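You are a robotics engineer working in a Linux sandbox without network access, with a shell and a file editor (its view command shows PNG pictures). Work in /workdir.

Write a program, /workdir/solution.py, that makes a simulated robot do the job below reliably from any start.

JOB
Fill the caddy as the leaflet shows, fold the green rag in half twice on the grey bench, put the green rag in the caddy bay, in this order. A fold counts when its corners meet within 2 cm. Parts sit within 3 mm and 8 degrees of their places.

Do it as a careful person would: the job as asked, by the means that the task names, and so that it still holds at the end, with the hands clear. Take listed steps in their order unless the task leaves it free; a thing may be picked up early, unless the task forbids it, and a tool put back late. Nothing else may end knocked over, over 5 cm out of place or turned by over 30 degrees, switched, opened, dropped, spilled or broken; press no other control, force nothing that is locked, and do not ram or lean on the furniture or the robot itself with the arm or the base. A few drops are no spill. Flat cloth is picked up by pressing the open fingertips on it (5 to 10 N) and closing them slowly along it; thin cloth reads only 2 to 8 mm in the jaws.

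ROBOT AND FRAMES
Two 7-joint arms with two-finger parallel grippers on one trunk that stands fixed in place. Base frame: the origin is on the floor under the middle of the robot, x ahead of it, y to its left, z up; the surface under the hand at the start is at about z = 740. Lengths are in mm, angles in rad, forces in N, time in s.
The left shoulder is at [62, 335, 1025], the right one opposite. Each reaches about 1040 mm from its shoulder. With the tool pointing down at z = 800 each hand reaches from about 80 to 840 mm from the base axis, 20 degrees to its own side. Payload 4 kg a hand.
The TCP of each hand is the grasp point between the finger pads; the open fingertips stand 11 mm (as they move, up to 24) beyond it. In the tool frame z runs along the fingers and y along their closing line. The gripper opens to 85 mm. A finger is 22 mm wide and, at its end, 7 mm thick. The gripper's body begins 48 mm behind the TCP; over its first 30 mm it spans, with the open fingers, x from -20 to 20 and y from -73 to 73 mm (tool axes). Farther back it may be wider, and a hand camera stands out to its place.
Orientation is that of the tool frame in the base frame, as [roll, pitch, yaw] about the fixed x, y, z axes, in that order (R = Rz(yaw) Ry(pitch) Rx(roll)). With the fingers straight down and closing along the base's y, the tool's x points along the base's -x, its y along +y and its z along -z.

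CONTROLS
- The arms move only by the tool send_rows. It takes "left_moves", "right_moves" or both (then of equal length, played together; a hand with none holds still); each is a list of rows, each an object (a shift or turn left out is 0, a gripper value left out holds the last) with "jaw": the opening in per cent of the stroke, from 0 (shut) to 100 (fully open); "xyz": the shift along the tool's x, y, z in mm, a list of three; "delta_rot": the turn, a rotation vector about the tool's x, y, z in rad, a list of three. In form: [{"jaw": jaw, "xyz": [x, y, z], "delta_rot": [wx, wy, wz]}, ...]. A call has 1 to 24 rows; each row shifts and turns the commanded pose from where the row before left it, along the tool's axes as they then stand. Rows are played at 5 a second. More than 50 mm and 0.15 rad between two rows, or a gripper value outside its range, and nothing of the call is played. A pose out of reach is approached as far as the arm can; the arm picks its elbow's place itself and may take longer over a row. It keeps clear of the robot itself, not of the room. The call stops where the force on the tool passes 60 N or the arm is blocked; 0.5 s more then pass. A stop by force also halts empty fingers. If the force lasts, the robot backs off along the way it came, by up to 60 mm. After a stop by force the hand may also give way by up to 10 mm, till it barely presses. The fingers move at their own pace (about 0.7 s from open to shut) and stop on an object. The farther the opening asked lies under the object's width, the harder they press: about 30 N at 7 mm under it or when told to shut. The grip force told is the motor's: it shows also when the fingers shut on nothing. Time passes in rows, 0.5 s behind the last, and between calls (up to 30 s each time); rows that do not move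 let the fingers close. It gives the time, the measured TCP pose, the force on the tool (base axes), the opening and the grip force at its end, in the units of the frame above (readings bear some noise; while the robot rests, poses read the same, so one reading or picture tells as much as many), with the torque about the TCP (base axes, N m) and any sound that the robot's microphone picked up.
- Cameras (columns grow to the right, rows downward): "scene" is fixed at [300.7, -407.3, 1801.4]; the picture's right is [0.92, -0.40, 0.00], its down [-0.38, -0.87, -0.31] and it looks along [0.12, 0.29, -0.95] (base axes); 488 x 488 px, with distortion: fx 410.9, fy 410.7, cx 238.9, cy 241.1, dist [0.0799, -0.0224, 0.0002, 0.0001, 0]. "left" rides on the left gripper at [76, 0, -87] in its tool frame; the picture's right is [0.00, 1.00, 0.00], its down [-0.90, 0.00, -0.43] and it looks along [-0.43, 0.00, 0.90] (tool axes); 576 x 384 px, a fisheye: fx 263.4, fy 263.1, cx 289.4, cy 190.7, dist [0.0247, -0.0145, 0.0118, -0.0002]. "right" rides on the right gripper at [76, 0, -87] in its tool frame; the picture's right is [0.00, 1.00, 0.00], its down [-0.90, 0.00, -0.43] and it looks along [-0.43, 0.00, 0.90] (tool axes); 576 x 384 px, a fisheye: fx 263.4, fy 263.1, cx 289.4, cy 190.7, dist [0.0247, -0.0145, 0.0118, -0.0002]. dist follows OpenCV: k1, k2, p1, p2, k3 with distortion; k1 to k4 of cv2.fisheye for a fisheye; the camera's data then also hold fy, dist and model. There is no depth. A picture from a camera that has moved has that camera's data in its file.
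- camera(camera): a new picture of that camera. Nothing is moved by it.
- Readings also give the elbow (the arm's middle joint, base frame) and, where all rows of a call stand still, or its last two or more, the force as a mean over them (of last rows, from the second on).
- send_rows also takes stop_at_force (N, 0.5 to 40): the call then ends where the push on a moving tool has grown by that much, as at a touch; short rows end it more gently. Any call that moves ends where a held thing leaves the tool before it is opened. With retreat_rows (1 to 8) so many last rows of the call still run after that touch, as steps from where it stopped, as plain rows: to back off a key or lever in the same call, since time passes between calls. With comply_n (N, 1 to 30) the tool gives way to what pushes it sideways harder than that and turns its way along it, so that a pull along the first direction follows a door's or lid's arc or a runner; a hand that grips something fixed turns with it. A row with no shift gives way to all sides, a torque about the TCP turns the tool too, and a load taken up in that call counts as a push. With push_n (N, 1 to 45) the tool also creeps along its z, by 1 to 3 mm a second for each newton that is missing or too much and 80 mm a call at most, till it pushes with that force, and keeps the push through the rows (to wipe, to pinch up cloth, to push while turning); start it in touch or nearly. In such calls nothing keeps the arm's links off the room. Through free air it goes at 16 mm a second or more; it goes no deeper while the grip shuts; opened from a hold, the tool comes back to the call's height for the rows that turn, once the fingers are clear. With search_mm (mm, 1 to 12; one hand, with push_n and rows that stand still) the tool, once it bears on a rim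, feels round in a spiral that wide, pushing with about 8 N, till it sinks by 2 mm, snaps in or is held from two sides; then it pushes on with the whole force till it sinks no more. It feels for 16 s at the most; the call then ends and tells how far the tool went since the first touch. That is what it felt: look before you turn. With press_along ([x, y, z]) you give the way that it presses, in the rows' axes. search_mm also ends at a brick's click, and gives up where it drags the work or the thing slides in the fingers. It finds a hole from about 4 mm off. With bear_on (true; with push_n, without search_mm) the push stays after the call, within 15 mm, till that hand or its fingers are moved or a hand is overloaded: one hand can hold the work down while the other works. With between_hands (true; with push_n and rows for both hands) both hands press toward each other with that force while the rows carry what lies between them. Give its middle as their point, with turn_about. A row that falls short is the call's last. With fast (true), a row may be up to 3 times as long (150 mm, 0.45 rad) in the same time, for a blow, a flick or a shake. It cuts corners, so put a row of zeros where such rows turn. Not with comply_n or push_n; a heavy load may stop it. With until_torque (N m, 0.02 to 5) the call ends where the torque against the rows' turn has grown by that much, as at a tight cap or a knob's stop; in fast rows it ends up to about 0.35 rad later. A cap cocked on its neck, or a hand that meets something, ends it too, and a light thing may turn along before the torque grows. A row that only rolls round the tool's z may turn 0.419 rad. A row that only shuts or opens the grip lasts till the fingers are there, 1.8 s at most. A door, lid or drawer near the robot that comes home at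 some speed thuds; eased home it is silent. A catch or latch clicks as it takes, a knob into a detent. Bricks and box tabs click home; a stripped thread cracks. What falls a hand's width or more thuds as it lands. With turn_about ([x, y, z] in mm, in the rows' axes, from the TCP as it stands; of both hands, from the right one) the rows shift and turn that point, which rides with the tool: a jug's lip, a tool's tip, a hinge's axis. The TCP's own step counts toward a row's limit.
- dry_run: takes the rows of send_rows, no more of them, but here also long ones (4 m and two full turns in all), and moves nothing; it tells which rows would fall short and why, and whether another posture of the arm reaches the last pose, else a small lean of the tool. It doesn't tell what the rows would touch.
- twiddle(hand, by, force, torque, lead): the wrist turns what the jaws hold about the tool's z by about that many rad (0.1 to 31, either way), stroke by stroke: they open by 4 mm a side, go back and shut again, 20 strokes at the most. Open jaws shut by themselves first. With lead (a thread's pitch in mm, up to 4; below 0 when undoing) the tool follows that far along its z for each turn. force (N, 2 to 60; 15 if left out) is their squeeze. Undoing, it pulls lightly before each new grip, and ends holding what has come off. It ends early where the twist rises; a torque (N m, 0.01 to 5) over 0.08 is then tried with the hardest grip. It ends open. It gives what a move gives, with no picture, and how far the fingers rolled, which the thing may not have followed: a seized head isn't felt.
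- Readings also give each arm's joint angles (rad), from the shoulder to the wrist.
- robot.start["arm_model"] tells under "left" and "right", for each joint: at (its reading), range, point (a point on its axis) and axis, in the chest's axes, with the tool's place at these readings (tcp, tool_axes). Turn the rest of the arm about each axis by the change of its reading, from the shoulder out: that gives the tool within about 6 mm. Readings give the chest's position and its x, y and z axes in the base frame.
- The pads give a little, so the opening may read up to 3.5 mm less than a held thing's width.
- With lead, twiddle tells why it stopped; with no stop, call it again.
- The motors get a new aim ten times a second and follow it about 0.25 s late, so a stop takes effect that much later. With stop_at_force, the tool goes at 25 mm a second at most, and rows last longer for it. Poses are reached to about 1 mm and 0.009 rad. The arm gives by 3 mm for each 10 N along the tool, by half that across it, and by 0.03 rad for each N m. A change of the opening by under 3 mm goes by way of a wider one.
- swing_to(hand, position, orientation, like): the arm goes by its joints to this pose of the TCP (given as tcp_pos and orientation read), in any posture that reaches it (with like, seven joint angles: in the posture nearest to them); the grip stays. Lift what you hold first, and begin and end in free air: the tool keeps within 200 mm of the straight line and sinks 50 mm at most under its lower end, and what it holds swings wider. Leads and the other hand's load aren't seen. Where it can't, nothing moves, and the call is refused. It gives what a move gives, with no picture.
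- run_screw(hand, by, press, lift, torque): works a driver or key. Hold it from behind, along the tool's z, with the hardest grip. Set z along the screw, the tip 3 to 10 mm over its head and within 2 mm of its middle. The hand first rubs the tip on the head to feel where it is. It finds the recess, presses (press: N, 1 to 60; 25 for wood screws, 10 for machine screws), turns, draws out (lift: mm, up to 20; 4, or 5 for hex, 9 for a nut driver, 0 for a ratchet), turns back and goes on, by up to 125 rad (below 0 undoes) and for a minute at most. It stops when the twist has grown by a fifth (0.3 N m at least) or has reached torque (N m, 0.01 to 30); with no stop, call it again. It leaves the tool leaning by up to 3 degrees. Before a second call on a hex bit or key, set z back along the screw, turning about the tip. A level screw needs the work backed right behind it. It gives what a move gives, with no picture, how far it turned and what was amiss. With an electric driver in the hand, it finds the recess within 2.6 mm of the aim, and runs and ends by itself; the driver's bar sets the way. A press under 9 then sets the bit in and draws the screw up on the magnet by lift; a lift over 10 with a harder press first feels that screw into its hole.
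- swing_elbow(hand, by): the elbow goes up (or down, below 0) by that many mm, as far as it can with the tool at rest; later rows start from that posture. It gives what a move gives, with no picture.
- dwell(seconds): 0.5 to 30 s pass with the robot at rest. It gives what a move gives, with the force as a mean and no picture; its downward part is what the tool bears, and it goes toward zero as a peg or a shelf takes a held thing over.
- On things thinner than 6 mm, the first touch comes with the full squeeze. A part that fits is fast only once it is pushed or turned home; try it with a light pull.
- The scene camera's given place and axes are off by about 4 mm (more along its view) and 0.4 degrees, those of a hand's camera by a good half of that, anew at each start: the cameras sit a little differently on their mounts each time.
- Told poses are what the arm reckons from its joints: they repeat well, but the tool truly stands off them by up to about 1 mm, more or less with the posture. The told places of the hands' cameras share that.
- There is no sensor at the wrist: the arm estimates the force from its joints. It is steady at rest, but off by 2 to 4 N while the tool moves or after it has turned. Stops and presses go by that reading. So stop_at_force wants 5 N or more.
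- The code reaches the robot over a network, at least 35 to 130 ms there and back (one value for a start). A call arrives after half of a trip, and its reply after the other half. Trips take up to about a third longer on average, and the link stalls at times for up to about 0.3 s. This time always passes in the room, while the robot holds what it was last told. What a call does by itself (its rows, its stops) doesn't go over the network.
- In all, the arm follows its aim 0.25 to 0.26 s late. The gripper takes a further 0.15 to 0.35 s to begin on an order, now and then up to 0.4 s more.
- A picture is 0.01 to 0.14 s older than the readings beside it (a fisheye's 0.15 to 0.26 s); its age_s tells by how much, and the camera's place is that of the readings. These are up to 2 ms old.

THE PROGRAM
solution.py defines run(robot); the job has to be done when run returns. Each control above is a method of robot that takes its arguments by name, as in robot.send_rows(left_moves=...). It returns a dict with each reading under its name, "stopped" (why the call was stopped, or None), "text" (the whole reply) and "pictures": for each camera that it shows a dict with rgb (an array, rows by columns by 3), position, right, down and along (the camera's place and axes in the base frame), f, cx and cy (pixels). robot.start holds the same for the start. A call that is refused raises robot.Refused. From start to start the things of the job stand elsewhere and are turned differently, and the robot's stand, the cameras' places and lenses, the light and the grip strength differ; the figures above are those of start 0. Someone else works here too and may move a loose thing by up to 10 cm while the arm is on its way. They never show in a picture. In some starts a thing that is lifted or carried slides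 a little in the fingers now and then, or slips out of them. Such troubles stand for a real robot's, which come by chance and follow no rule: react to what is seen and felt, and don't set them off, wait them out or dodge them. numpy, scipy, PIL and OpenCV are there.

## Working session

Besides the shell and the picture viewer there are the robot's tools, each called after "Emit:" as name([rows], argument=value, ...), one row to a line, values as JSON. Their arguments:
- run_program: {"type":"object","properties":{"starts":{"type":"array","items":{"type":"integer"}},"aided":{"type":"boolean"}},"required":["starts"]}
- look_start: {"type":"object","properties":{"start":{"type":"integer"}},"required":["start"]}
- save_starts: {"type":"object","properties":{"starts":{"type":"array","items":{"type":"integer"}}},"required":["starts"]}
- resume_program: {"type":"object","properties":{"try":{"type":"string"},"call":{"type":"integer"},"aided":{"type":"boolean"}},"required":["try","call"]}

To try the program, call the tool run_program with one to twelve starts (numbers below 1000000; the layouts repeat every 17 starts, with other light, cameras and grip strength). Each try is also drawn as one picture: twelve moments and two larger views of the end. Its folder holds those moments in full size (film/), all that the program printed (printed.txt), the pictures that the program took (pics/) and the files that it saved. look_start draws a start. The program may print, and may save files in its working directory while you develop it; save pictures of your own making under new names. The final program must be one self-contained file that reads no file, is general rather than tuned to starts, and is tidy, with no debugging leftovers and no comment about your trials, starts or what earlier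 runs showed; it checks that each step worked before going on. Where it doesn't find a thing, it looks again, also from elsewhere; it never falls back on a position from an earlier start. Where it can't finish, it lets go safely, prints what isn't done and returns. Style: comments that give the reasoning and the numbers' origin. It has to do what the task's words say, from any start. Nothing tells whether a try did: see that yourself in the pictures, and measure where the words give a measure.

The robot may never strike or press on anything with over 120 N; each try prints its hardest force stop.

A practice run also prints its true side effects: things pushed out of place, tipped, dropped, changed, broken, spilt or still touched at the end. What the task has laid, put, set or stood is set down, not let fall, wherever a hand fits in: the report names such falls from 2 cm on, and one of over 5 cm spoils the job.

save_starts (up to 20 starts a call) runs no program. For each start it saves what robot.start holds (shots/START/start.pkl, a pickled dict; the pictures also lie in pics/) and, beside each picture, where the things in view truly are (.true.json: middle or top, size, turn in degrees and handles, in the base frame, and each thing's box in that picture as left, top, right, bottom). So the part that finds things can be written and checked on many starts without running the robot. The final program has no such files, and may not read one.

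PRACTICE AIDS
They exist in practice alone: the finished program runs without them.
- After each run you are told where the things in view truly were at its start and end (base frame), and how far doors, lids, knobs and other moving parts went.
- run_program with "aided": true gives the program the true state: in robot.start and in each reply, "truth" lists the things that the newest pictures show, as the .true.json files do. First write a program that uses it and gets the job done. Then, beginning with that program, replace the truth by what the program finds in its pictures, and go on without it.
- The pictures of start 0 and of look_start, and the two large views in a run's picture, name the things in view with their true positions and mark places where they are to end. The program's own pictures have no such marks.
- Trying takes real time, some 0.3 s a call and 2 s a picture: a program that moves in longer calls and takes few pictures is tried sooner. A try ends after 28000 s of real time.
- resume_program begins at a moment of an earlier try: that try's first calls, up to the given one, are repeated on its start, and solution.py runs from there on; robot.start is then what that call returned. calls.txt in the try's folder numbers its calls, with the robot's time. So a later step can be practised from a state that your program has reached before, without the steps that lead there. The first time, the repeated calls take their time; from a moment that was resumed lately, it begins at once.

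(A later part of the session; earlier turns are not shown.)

Emit:
run_program(starts=[0,1,2,3,5,6,7,8,9,10,13,15], aided=true)

```text
start 0: the program ran to its end; ended at 229 s after 98 calls; force stops 0; side effects: none; picture: runs/014_start0/film.png
truly, at the start (base frame, mm): paint caddy middle [492.0, -81.0, 757.0], turned -95.0 degrees; orange dropper bottle middle [410.0, -421.0, 787.0], turned -20.0 degrees; brown dropper bottle middle [363.0, -315.0, 779.0], turned 171.0 degrees; grey dropper bottle middle [343.0, -450.0, 779.0], turned -26.0 degrees; yellow pigment jar middle [598.0, -497.0, 761.0], turned -53.0 degrees; white rinsing cup middle [408.0, -501.0, 772.0], turned 14.0 degrees; red stippling brush middle [460.0, -385.0, 818.0], turned -90.0 degrees; green rag middle [520.0, 229.0, 759.0], its own corners [[514.0, 293.0, 763.0], [443.0, 257.0, 745.0], [611.0, 113.0, 741.0], [623.0, 260.0, 741.0]], 35% lying open; grey bench top [725.0, -20.0, 740.0], turned -90.0 degrees; caddy bay top [487.0, -143.0, 746.0], turned -95.0 degrees; bottle board middle [465.0, -385.0, 753.0], turned -90.0 degrees; paint caddy leaflet middle [811.0, -142.0, 873.0], turned -83.0 degrees
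truly, at the end (base frame, mm): paint caddy middle [492.0, -81.0, 757.0], turned -95.0 degrees; orange dropper bottle middle [410.0, -421.0, 787.0], turned -20.0 degrees; brown dropper bottle middle [363.0, -315.0, 779.0], turned 171.0 degrees; grey dropper bottle middle [343.0, -450.0, 779.0], turned -26.0 degrees; yellow pigment jar middle [598.0, -497.0, 761.0], turned -53.0 degrees; white rinsing cup middle [408.0, -501.0, 772.0], turned 14.0 degrees; red stippling brush middle [460.0, -385.0, 818.0], turned -90.0 degrees; green rag middle [617.0, 339.0, 748.0], its own corners [[532.0, 385.0, 741.0], [686.0, 486.0, 741.0], [480.0, 307.0, 741.0], [678.0, 154.0, 751.0]], 46% lying open; grey bench top [725.0, -20.0, 740.0], turned -90.0 degrees; caddy bay top [487.0, -143.0, 746.0], turned -95.0 degrees; bottle board middle [465.0, -385.0, 753.0], turned -90.0 degrees; paint caddy leaflet middle [811.0, -142.0, 873.0], turned -83.0 degrees

start 1: the program ran to its end; ended at 245 s after 104 calls; force stops 0; side effects: none; picture: runs/014_start1/film.png
truly, at the start (base frame, mm): paint caddy middle [553.0, -85.0, 757.0], turned 72.0 degrees; orange dropper bottle middle [379.0, -378.0, 779.0], turned -81.0 degrees; brown dropper bottle middle [452.0, -418.0, 787.0], turned -132.0 degrees; grey dropper bottle middle [611.0, -415.0, 779.0], turned 62.0 degrees; yellow pigment jar middle [672.0, -418.0, 761.0], turned -35.0 degrees; white rinsing cup middle [604.0, -330.0, 768.0], turned 23.0 degrees; red stippling brush middle [487.0, -417.0, 818.0], turned -97.0 degrees; green rag middle [531.0, 202.0, 760.0], its own corners [[538.0, 252.0, 741.0], [454.0, 192.0, 741.0], [600.0, 253.0, 761.0], [632.0, 218.0, 741.0]], 21% lying open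; grey bench top [775.0, -70.0, 740.0], turned -90.0 degrees; caddy bay top [572.0, -26.0, 746.0], turned 72.0 degrees; bottle board middle [492.0, -418.0, 753.0], turned -97.0 degrees; paint caddy leaflet middle [873.0, -187.0, 873.0], turned -80.0 degrees
truly, at the end (base frame, mm): paint caddy middle [553.0, -85.0, 757.0], turned 72.0 degrees; orange dropper bottle middle [379.0, -378.0, 779.0], turned -81.0 degrees; brown dropper bottle middle [452.0, -418.0, 787.0], turned -132.0 degrees; grey dropper bottle middle [611.0, -415.0, 779.0], turned 62.0 degrees; yellow pigment jar middle [672.0, -418.0, 761.0], turned -35.0 degrees; white rinsing cup middle [604.0, -330.0, 768.0], turned 23.0 degrees; red stippling brush middle [487.0, -417.0, 818.0], turned -97.0 degrees; green rag middle [615.0, 350.0, 749.0], its own corners [[559.0, 448.0, 742.0], [505.0, 255.0, 741.0], [628.0, 406.0, 741.0], [728.0, 492.0, 741.0]], 54% lying open; grey bench top [775.0, -70.0, 740.0], turned -90.0 degrees; caddy bay top [572.0, -26.0, 746.0], turned 72.0 degrees

start 2: the program ran to its end; ended at 238 s after 99 calls; force stops 0; side effects: none; picture: runs/014_start2/film.png
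truly, at the start (base frame, mm): paint caddy middle [552.0, 28.0, 757.0], turned 104.0 degrees; orange dropper bottle middle [401.0, -385.0, 779.0], turned -125.0 degrees; brown dropper bottle middle [572.0, -271.0, 779.0], turned 65.0 degrees; grey dropper bottle middle [393.0, -495.0, 779.0], turned -32.0 degrees; yellow pigment jar middle [694.0, -500.0, 761.0], turned -152.0 degrees; white rinsing cup middle [500.0, -225.0, 768.0], turned 129.0 degrees; red stippling brush middle [510.0, -435.0, 818.0], turned -90.0 degrees; green rag middle [517.0, 232.0, 771.0], its own corners [[542.0, 261.0, 741.0], [409.0, 226.0, 756.0], [480.0, 291.0, 765.0], [637.0, 252.0, 741.0]], 21% lying open; grey bench top [775.0, -70.0, 740.0], turned -90.0 degrees; caddy bay top [538.0, 88.0, 746.0], turned 104.0 degrees; bottle board middle [515.0, -435.0, 753.0], turned -90.0 degrees; paint caddy leaflet middle [870.0, -170.0, 873.0], turned -71.0 degrees
truly, at the end (base frame, mm): paint caddy middle [552.0, 28.0, 757.0], turned 104.0 degrees; orange dropper bottle middle [401.0, -385.0, 779.0], turned -125.0 degrees; brown dropper bottle middle [572.0, -271.0, 779.0], turned 65.0 degrees; grey dropper bottle middle [393.0, -495.0, 779.0], turned -32.0 degrees; yellow pigment jar middle [694.0, -500.0, 761.0], turned -152.0 degrees; white rinsing cup middle [500.0, -225.0, 768.0], turned 129.0 degrees; red stippling brush middle [510.0, -435.0, 818.0], turned -90.0 degrees; green rag middle [649.0, 382.0, 751.0], its own corners [[534.0, 361.0, 744.0], [668.0, 207.0, 745.0], [544.0, 385.0, 745.0], [720.0, 565.0, 760.0]], 41% lying open; grey bench top [775.0, -70.0, 740.0], turned -90.0 degrees; caddy bay top [538.0, 88.0, 746.0], turned 104.0 degrees

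start 3: the program ran to its end; ended at 186 s after 79 calls; force stops 0; side effects: none; picture: runs/014_start3/film.png
truly, at the start (base frame, mm): paint caddy middle [438.0, -218.0, 757.0], turned 102.0 degrees; orange dropper bottle middle [605.0, -649.0, 779.0], turned -97.0 degrees; brown dropper bottle middle [558.0, -640.0, 779.0], turned 130.0 degrees; grey dropper bottle middle [295.0, -559.0, 779.0], turned -57.0 degrees; yellow pigment jar middle [430.0, -565.0, 769.0], turned -8.0 degrees; white rinsing cup middle [289.0, -496.0, 768.0], turned 7.0 degrees; red stippling brush middle [438.0, -521.0, 818.0], turned -87.0 degrees; green rag middle [492.0, 45.0, 761.0], its own corners [[470.0, 107.0, 741.0], [407.0, 51.0, 743.0], [452.0, 25.0, 779.0], [575.0, 111.0, 741.0]], 24% lying open; grey bench top [675.0, -170.0, 740.0], turned -90.0 degrees; caddy bay top [425.0, -158.0, 746.0], turned 102.0 degrees; bottle board middle [443.0, -521.0, 753.0], turned -87.0 degrees; paint caddy leaflet middle [762.0, -254.0, 873.0], turned -90.0 degrees
truly, at the end (base frame, mm): paint caddy middle [438.0, -218.0, 757.0], turned 102.0 degrees; orange dropper bottle middle [605.0, -649.0, 779.0], turned -97.0 degrees; brown dropper bottle middle [558.0, -640.0, 779.0], turned 130.0 degrees; grey dropper bottle middle [295.0, -559.0, 779.0], turned -57.0 degrees; yellow pigment jar middle [430.0, -565.0, 769.0], turned -8.0 degrees; white rinsing cup middle [289.0, -496.0, 768.0], turned 7.0 degrees; red stippling brush middle [438.0, -521.0, 818.0], turned -87.0 degrees; green rag middle [517.0, 262.0, 754.0], its own corners [[393.0, 248.0, 741.0], [464.0, 176.0, 756.0], [474.0, 317.0, 743.0], [570.0, 286.0, 743.0]], 28% lying open; grey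 bench top [675.0, -170.0, 740.0], turned -90.0 degrees; caddy bay top [425.0, -158.0, 746.0], turned 102.0 degrees; paint caddy leaflet middle [762.0, -254.0, 873.0], turned -90.0 degrees; bottle board middle [443.0, -521.0, 753.0], turned -87.0 degrees

start 5: the program ran to its end; ended at 191 s after 85 calls; force stops 0; side effects: none; picture: runs/014_start5/film.png
truly, at the start (base frame, mm): paint caddy middle [495.0, -194.0, 757.0], turned 78.0 degrees; orange dropper bottle middle [393.0, -491.0, 779.0], turned -88.0 degrees; brown dropper bottle middle [427.0, -538.0, 779.0], turned -67.0 degrees; grey dropper bottle middle [628.0, -422.0, 779.0], turned 55.0 degrees; yellow pigment jar middle [418.0, -622.0, 761.0], turned 23.0 degrees; white rinsing cup middle [444.0, -706.0, 768.0], turned 161.0 degrees; red stippling brush middle [572.0, -613.0, 818.0], turned -90.0 degrees; green rag middle [534.0, 106.0, 768.0], its own corners [[560.0, 150.0, 744.0], [464.0, 121.0, 741.0], [493.0, 109.0, 788.0], [656.0, 127.0, 741.0]], 21% lying open; caddy bay top [508.0, -134.0, 746.0], turned 78.0 degrees; bottle board middle [577.0, -613.0, 753.0], turned -90.0 degrees
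truly, at the end (base frame, mm): paint caddy middle [495.0, -194.0, 757.0], turned 78.0 degrees; orange dropper bottle middle [393.0, -491.0, 779.0], turned -88.0 degrees; brown dropper bottle middle [427.0, -538.0, 779.0], turned -67.0 degrees; grey dropper bottle middle [628.0, -422.0, 779.0], turned 55.0 degrees; yellow pigment jar middle [418.0, -622.0, 761.0], turned 23.0 degrees; white rinsing cup middle [444.0, -706.0, 768.0], turned 161.0 degrees; red stippling brush middle [572.0, -613.0, 818.0], turned -90.0 degrees; green rag middle [605.0, 273.0, 751.0], its own corners [[545.0, 224.0, 741.0], [636.0, 100.0, 741.0], [516.0, 320.0, 741.0], [645.0, 336.0, 741.0]], 39% lying open; grey bench top [775.0, -170.0, 740.0], turned -90.0 degrees; caddy bay top [508.0, -134.0, 746.0], turned 78.0 degrees; paint caddy leaflet middle [813.0, -254.0, 873.0], turned -79.0 degrees

start 6: the program ran to its end; ended at 233 s after 93 calls; force stops 0; side effects: none; picture: runs/014_start6/film.png
truly, at the start (base frame, mm): paint caddy middle [551.0, -118.0, 757.0], turned -97.0 degrees; orange dropper bottle middle [419.0, -465.0, 779.0], turned 145.0 degrees; brown dropper bottle middle [411.0, -411.0, 779.0], turned 22.0 degrees; grey dropper bottle middle [506.0, -519.0, 787.0], turned -104.0 degrees; yellow pigment jar middle [585.0, -365.0, 769.0], turned 100.0 degrees; white rinsing cup middle [637.0, -498.0, 768.0], turned -93.0 degrees; red stippling brush middle [519.0, -432.0, 818.0], turned -94.0 degrees; green rag middle [518.0, 212.0, 764.0], its own corners [[528.0, 263.0, 741.0], [433.0, 227.0, 743.0], [498.0, 241.0, 809.0], [627.0, 235.0, 741.0]], 24% lying open; grey bench top [775.0, -70.0, 740.0], turned -90.0 degrees; caddy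 bay top [543.0, -180.0, 746.0], turned -97.0 degrees; bottle board middle [524.0, -432.0, 753.0], turned -94.0 degrees; paint caddy leaflet middle [847.0, -185.0, 873.0], turned -100.0 degrees
truly, at the end (base frame, mm): paint caddy middle [551.0, -118.0, 757.0], turned -97.0 degrees; orange dropper bottle middle [419.0, -465.0, 779.0], turned 145.0 degrees; brown dropper bottle middle [411.0, -411.0, 779.0], turned 22.0 degrees; grey dropper bottle middle [506.0, -519.0, 787.0], turned -104.0 degrees; yellow pigment jar middle [585.0, -365.0, 769.0], turned 100.0 degrees; white rinsing cup middle [637.0, -498.0, 768.0], turned -93.0 degrees; red stippling brush middle [519.0, -432.0, 818.0], turned -94.0 degrees; green rag middle [662.0, 291.0, 754.0], its own corners [[684.0, 171.0, 771.0], [698.0, 196.0, 742.0], [573.0, 354.0, 741.0], [693.0, 442.0, 741.0]], 33% lying open; grey bench top [775.0, -70.0, 740.0], turned -90.0 degrees; caddy bay top [543.0, -180.0, 746.0], turned -97.0 degrees; bottle board middle [524.0, -432.0, 753.0], turned -94.0 degrees

start 7: the program ran to its end; ended at 143 s after 67 calls; force stops 1, the hardest at 60 N; side effects: none; picture: runs/014_start7/film.png
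truly, at the start (base frame, mm): paint caddy middle [503.0, -161.0, 757.0], turned 74.0 degrees; orange dropper bottle middle [356.0, -534.0, 779.0], turned 50.0 degrees; brown dropper bottle middle [344.0, -604.0, 779.0], turned 17.0 degrees; grey dropper bottle middle [403.0, -435.0, 779.0], turned -105.0 degrees; yellow pigment jar middle [446.0, -609.0, 761.0], turned 75.0 degrees; white rinsing cup middle [340.0, -421.0, 768.0], turned -22.0 degrees; red stippling brush middle [507.0, -474.0, 818.0], turned -86.0 degrees; green rag middle [503.0, 131.0, 761.0], its own corners [[513.0, 172.0, 741.0], [409.0, 126.0, 749.0], [466.0, 164.0, 791.0], [602.0, 200.0, 742.0]], 22% lying open; grey bench top [725.0, -120.0, 740.0], turned -90.0 degrees; caddy bay top [520.0, -102.0, 746.0], turned 74.0 degrees; bottle board middle [512.0, -474.0, 753.0], turned -86.0 degrees
truly, at the end (base frame, mm): paint caddy middle [503.0, -161.0, 757.0], turned 74.0 degrees; orange dropper bottle middle [356.0, -534.0, 779.0], turned 50.0 degrees; brown dropper bottle middle [344.0, -604.0, 779.0], turned 17.0 degrees; grey dropper bottle middle [403.0, -435.0, 779.0], turned -105.0 degrees; yellow pigment jar middle [446.0, -609.0, 761.0], turned 75.0 degrees; white rinsing cup middle [340.0, -421.0, 768.0], turned -22.0 degrees; red stippling brush middle [507.0, -474.0, 818.0], turned -86.0 degrees; green rag middle [532.0, 270.0, 746.0], its own corners [[502.0, 167.0, 742.0], [405.0, 151.0, 741.0], [459.0, 263.0, 744.0], [557.0, 400.0, 743.0]], 52% lying open; grey bench top [725.0, -120.0, 740.0], turned -90.0 degrees; caddy bay top [520.0, -102.0, 746.0], turned 74.0 degrees; paint caddy leaflet middle [818.0, -218.0, 873.0], turned -100.0 degrees

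start 8: the program ran to its end; ended at 154 s after 66 calls; force stops 0; side effects: paint rag is still touched; picture: runs/014_start8/film.png
truly, at the start (base frame, mm): paint caddy middle [525.0, -154.0, 757.0], turned 66.0 degrees; orange dropper bottle middle [616.0, -393.0, 779.0], turned -40.0 degrees; brown dropper bottle middle [591.0, -543.0, 779.0], turned -94.0 degrees; grey dropper bottle middle [652.0, -538.0, 779.0], turned 79.0 degrees; yellow pigment jar middle [547.0, -405.0, 769.0], turned -11.0 degrees; white rinsing cup middle [428.0, -530.0, 774.0], turned 101.0 degrees; red stippling brush middle [500.0, -488.0, 818.0], turned -90.0 degrees; green rag middle [505.0, 169.0, 763.0], its own corners [[521.0, 202.0, 741.0], [424.0, 175.0, 741.0], [454.0, 184.0, 781.0], [628.0, 207.0, 741.0]], 20% lying open; grey bench top [775.0, -120.0, 740.0], turned -90.0 degrees; caddy bay top [550.0, -97.0, 746.0], turned 66.0 degrees; bottle board middle [505.0, -488.0, 753.0], turned -90.0 degrees; paint caddy leaflet middle [852.0, -236.0, 873.0], turned -95.0 degrees
truly, at the end (base frame, mm): paint caddy middle [525.0, -154.0, 757.0], turned 66.0 degrees; orange dropper bottle middle [616.0, -393.0, 779.0], turned -40.0 degrees; brown dropper bottle middle [591.0, -543.0, 779.0], turned -94.0 degrees; grey dropper bottle middle [652.0, -538.0, 779.0], turned 79.0 degrees; yellow pigment jar middle [547.0, -405.0, 769.0], turned -11.0 degrees; white rinsing cup middle [428.0, -530.0, 774.0], turned 101.0 degrees; red stippling brush middle [500.0, -488.0, 818.0], turned -90.0 degrees; green rag middle [627.0, 309.0, 794.0], its own corners [[637.0, 358.0, 838.0], [698.0, 254.0, 761.0], [513.0, 335.0, 741.0], [516.0, 340.0, 840.0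]], 29% lying open; grey bench top [775.0, -120.0, 740.0], turned -90.0 degrees; caddy bay top [550.0, -97.0, 746.0], turned 66.0 degrees; orange t-shirt middle [972.0, 378.0, 784.0], its own corners (two of the hem, then the upper outer ends) [[878.0, 370.0, 743.0], [982.0, 397.0, 742.0], [891.0, 249.0, 752.0], [903.0, 438.0, 741.0]], the middle of its top edge [1082.0, 346.0, 745.0], 12% lying open; rusty roadside barrier middle [705.0, 713.0, 752.0], turned -86.0 degrees; orange pigment tin middle [825.0, 743.0, 749.0], turned -100.0 degrees

start 9: the program ran to its end; ended at 264 s after 106 calls; force stops 0; side effects: none; picture: runs/014_start9/film.png
truly, at the start (base frame, mm): paint caddy middle [487.0, -159.0, 757.0], turned 96.0 degrees; orange dropper bottle middle [662.0, -601.0, 779.0], turned 110.0 degrees; brown dropper bottle middle [588.0, -421.0, 779.0], turned -178.0 degrees; grey dropper bottle middle [615.0, -541.0, 779.0], turned 129.0 degrees; yellow pigment jar middle [367.0, -532.0, 761.0], turned 3.0 degrees; white rinsing cup middle [345.0, -448.0, 768.0], turned -86.0 degrees; red stippling brush middle [460.0, -485.0, 818.0], turned -90.0 degrees; green rag middle [528.0, 107.0, 758.0], its own corners [[538.0, 132.0, 741.0], [416.0, 115.0, 741.0], [555.0, 16.0, 777.0], [631.0, 129.0, 741.0]], 34% lying open; caddy bay top [480.0, -97.0, 746.0], turned 96.0 degrees; paint caddy leaflet middle [739.0, -217.0, 873.0], turned -86.0 degrees; bottle board middle [465.0, -485.0, 753.0], turned -90.0 degrees
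truly, at the end (base frame, mm): paint caddy middle [487.0, -159.0, 757.0], turned 96.0 degrees; orange dropper bottle middle [662.0, -601.0, 779.0], turned 110.0 degrees; brown dropper bottle middle [588.0, -421.0, 779.0], turned -178.0 degrees; grey dropper bottle middle [615.0, -541.0, 779.0], turned 129.0 degrees; yellow pigment jar middle [367.0, -532.0, 761.0], turned 3.0 degrees; white rinsing cup middle [345.0, -448.0, 768.0], turned -86.0 degrees; red stippling brush middle [460.0, -485.0, 818.0], turned -90.0 degrees; green rag middle [586.0, 261.0, 745.0], its own corners [[471.0, 107.0, 741.0], [619.0, 180.0, 743.0], [602.0, 317.0, 748.0], [453.0, 374.0, 741.0]], 70% lying open; caddy bay top [480.0, -97.0, 746.0], turned 96.0 degrees; paint caddy leaflet middle [739.0, -217.0, 873.0], turned -86.0 degrees; bottle board middle [465.0, -485.0, 753.0], turned -90.0 degrees

start 10: the program crashed; ended at 5 s after 1 calls; force stops 0; side effects: none; picture: runs/014_start10/film.png
truly, at the start (base frame, mm): paint caddy middle [469.0, -215.0, 757.0], turned -79.0 degrees; orange dropper bottle middle [382.0, -634.0, 787.0], turned -115.0 degrees; brown dropper bottle middle [538.0, -566.0, 779.0], turned 158.0 degrees; grey dropper bottle middle [296.0, -470.0, 779.0], turned 39.0 degrees; yellow pigment jar middle [440.0, -551.0, 769.0], turned 130.0 degrees; white rinsing cup middle [345.0, -707.0, 772.0], turned -6.0 degrees; red stippling brush middle [416.0, -593.0, 818.0], turned -93.0 degrees; green rag middle [450.0, 39.0, 764.0], its own corners [[456.0, 72.0, 741.0], [363.0, 25.0, 741.0], [389.0, 52.0, 790.0], [538.0, 79.0, 741.0]], 19% lying open; grey bench top [675.0, -220.0, 740.0], turned -90.0 degrees; caddy bay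 top [481.0, -276.0, 746.0], turned -79.0 degrees; bottle board middle [421.0, -593.0, 753.0], turned -93.0 degrees; paint caddy leaflet middle [762.0, -331.0, 873.0], turned -86.0 degrees
truly, at the end (base frame, mm): paint caddy middle [469.0, -215.0, 757.0], turned -79.0 degrees; orange dropper bottle middle [382.0, -634.0, 787.0], turned -115.0 degrees; brown dropper bottle middle [538.0, -566.0, 779.0], turned 158.0 degrees; grey dropper bottle middle [296.0, -470.0, 779.0], turned 39.0 degrees; yellow pigment jar middle [440.0, -551.0, 769.0], turned 130.0 degrees; white rinsing cup middle [345.0, -707.0, 772.0], turned -6.0 degrees; red stippling brush middle [416.0, -593.0, 818.0], turned -93.0 degrees; green rag middle [450.0, 39.0, 764.0], its own corners [[456.0, 72.0, 741.0], [363.0, 25.0, 741.0], [389.0, 52.0, 790.0], [538.0, 79.0, 741.0]], 19% lying open; grey bench top [675.0, -220.0, 740.0], turned -90.0 degrees; caddy bay top [481.0, -276.0, 746.0], turned -79.0 degrees; bottle board middle [421.0, -593.0, 753.0], turned -93.0 degrees; paint caddy leaflet middle [762.0, -331.0, 873.0], turned -86.0 degrees
Traceback (most recent call last):
  File "solution.py", line 683, in run
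    prep(rig)
    ~~~~^^^^^
  File "solution.py", line 578, in prep
    if np.abs(q-h.q).max()>0.8: rig.call('swing_to',hand=h.name,position=h.p.tolist(),orientation=h._read('orientation').tolist(),like=q.tolist())
              ~^~~~
TypeError: unsupported operand type(s) for -: 'NoneType' and 'float'

start 13: the program ran to its end; ended at 108 s after 60 calls; force stops 1, the hardest at 60 N; side effects: none; picture: runs/014_start13/film.png
truly, at the start (base frame, mm): paint caddy middle [386.0, -133.0, 757.0], turned 111.0 degrees; orange dropper bottle middle [480.0, -621.0, 779.0], turned -28.0 degrees; brown dropper bottle middle [489.0, -397.0, 779.0], turned -45.0 degrees; grey dropper bottle middle [247.0, -416.0, 779.0], turned -87.0 degrees; yellow pigment jar middle [370.0, -505.0, 769.0], turned -92.0 degrees; white rinsing cup middle [522.0, -494.0, 768.0], turned 79.0 degrees; red stippling brush middle [350.0, -447.0, 818.0], turned -94.0 degrees; green rag middle [415.0, 176.0, 764.0], its own corners [[432.0, 210.0, 741.0], [338.0, 187.0, 741.0], [344.0, 195.0, 778.0], [511.0, 211.0, 741.0]], 19% lying open; grey bench top [625.0, -70.0, 740.0], turned -90.0 degrees; caddy bay top [364.0, -74.0, 746.0], turned 111.0 degrees; bottle board middle [355.0, -448.0, 753.0], turned -94.0 degrees; paint caddy leaflet middle [710.0, -179.0, 873.0], turned -76.0 degrees
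truly, at the end (base frame, mm): paint caddy middle [386.0, -133.0, 757.0], turned 111.0 degrees; orange dropper bottle middle [480.0, -621.0, 779.0], turned -28.0 degrees; brown dropper bottle middle [489.0, -397.0, 779.0], turned -45.0 degrees; grey dropper bottle middle [247.0, -416.0, 779.0], turned -87.0 degrees; yellow pigment jar middle [370.0, -505.0, 769.0], turned -92.0 degrees; white rinsing cup middle [522.0, -494.0, 768.0], turned 79.0 degrees; red stippling brush middle [350.0, -447.0, 818.0], turned -94.0 degrees; green rag middle [603.0, 317.0, 750.0], its own corners [[482.0, 276.0, 757.0], [514.0, 181.0, 741.0], [567.0, 340.0, 757.0], [647.0, 390.0, 741.0]], 34% lying open; grey bench top [625.0, -70.0, 740.0], turned -90.0 degrees; caddy bay top [364.0, -74.0, 746.0], turned 111.0 degrees; orange t-shirt middle [822.0, 428.0, 784.0], its own corners (two of the hem, then the upper outer ends) [[728.0, 419.0, 743.0], [832.0, 447.0, 742.0], [741.0, 299.0, 752.0], [753.0, 487.0, 741.0]], the middle of its top edge [932.0, 395.0, 745.0], 12% lying open; paint caddy leaflet middle [710.0, -179.0, 873.0], turned -76.0 degrees

start 15: the program ran to its end; ended at 259 s after 100 calls; force stops 0; side effects: none; picture: runs/014_start15/film.png
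truly, at the start (base frame, mm): paint caddy middle [530.0, -130.0, 757.0], turned 178.0 degrees; orange dropper bottle middle [611.0, -354.0, 779.0], turned 115.0 degrees; brown dropper bottle middle [606.0, -607.0, 779.0], turned 170.0 degrees; grey dropper bottle middle [417.0, -558.0, 779.0], turned 130.0 degrees; yellow pigment jar middle [669.0, -472.0, 761.0], turned -139.0 degrees; white rinsing cup middle [393.0, -398.0, 768.0], turned 77.0 degrees; red stippling brush middle [510.0, -435.0, 818.0], turned -90.0 degrees; green rag middle [539.0, 184.0, 759.0], its own corners [[556.0, 240.0, 746.0], [454.0, 213.0, 743.0], [617.0, 201.0, 762.0], [638.0, 213.0, 741.0]], 25% lying open; grey bench top [775.0, -70.0, 740.0], turned -90.0 degrees; caddy bay top [468.0, -128.0, 746.0], turned 178.0 degrees; bottle board middle [515.0, -435.0, 753.0], turned -90.0 degrees; paint caddy leaflet middle [853.0, -194.0, 873.0], turned -90.0 degrees
truly, at the end (base frame, mm): paint caddy middle [530.0, -130.0, 757.0], turned 178.0 degrees; orange dropper bottle middle [611.0, -354.0, 779.0], turned 115.0 degrees; brown dropper bottle middle [606.0, -607.0, 779.0], turned 170.0 degrees; grey dropper bottle middle [417.0, -558.0, 779.0], turned 130.0 degrees; yellow pigment jar middle [669.0, -472.0, 761.0], turned -139.0 degrees; white rinsing cup middle [393.0, -398.0, 768.0], turned 77.0 degrees; red stippling brush middle [510.0, -435.0, 818.0], turned -90.0 degrees; green rag middle [684.0, 228.0, 750.0], its own corners [[671.0, 37.0, 753.0], [695.0, 208.0, 741.0], [659.0, 365.0, 741.0], [610.0, 228.0, 749.0]], 32% lying open; grey bench top [775.0, -70.0, 740.0], turned -90.0 degrees; caddy bay top [468.0, -128.0, 746.0], turned 178.0 degrees; bottle board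 middle [515.0, -435.0, 753.0], turned -90.0 degrees
```

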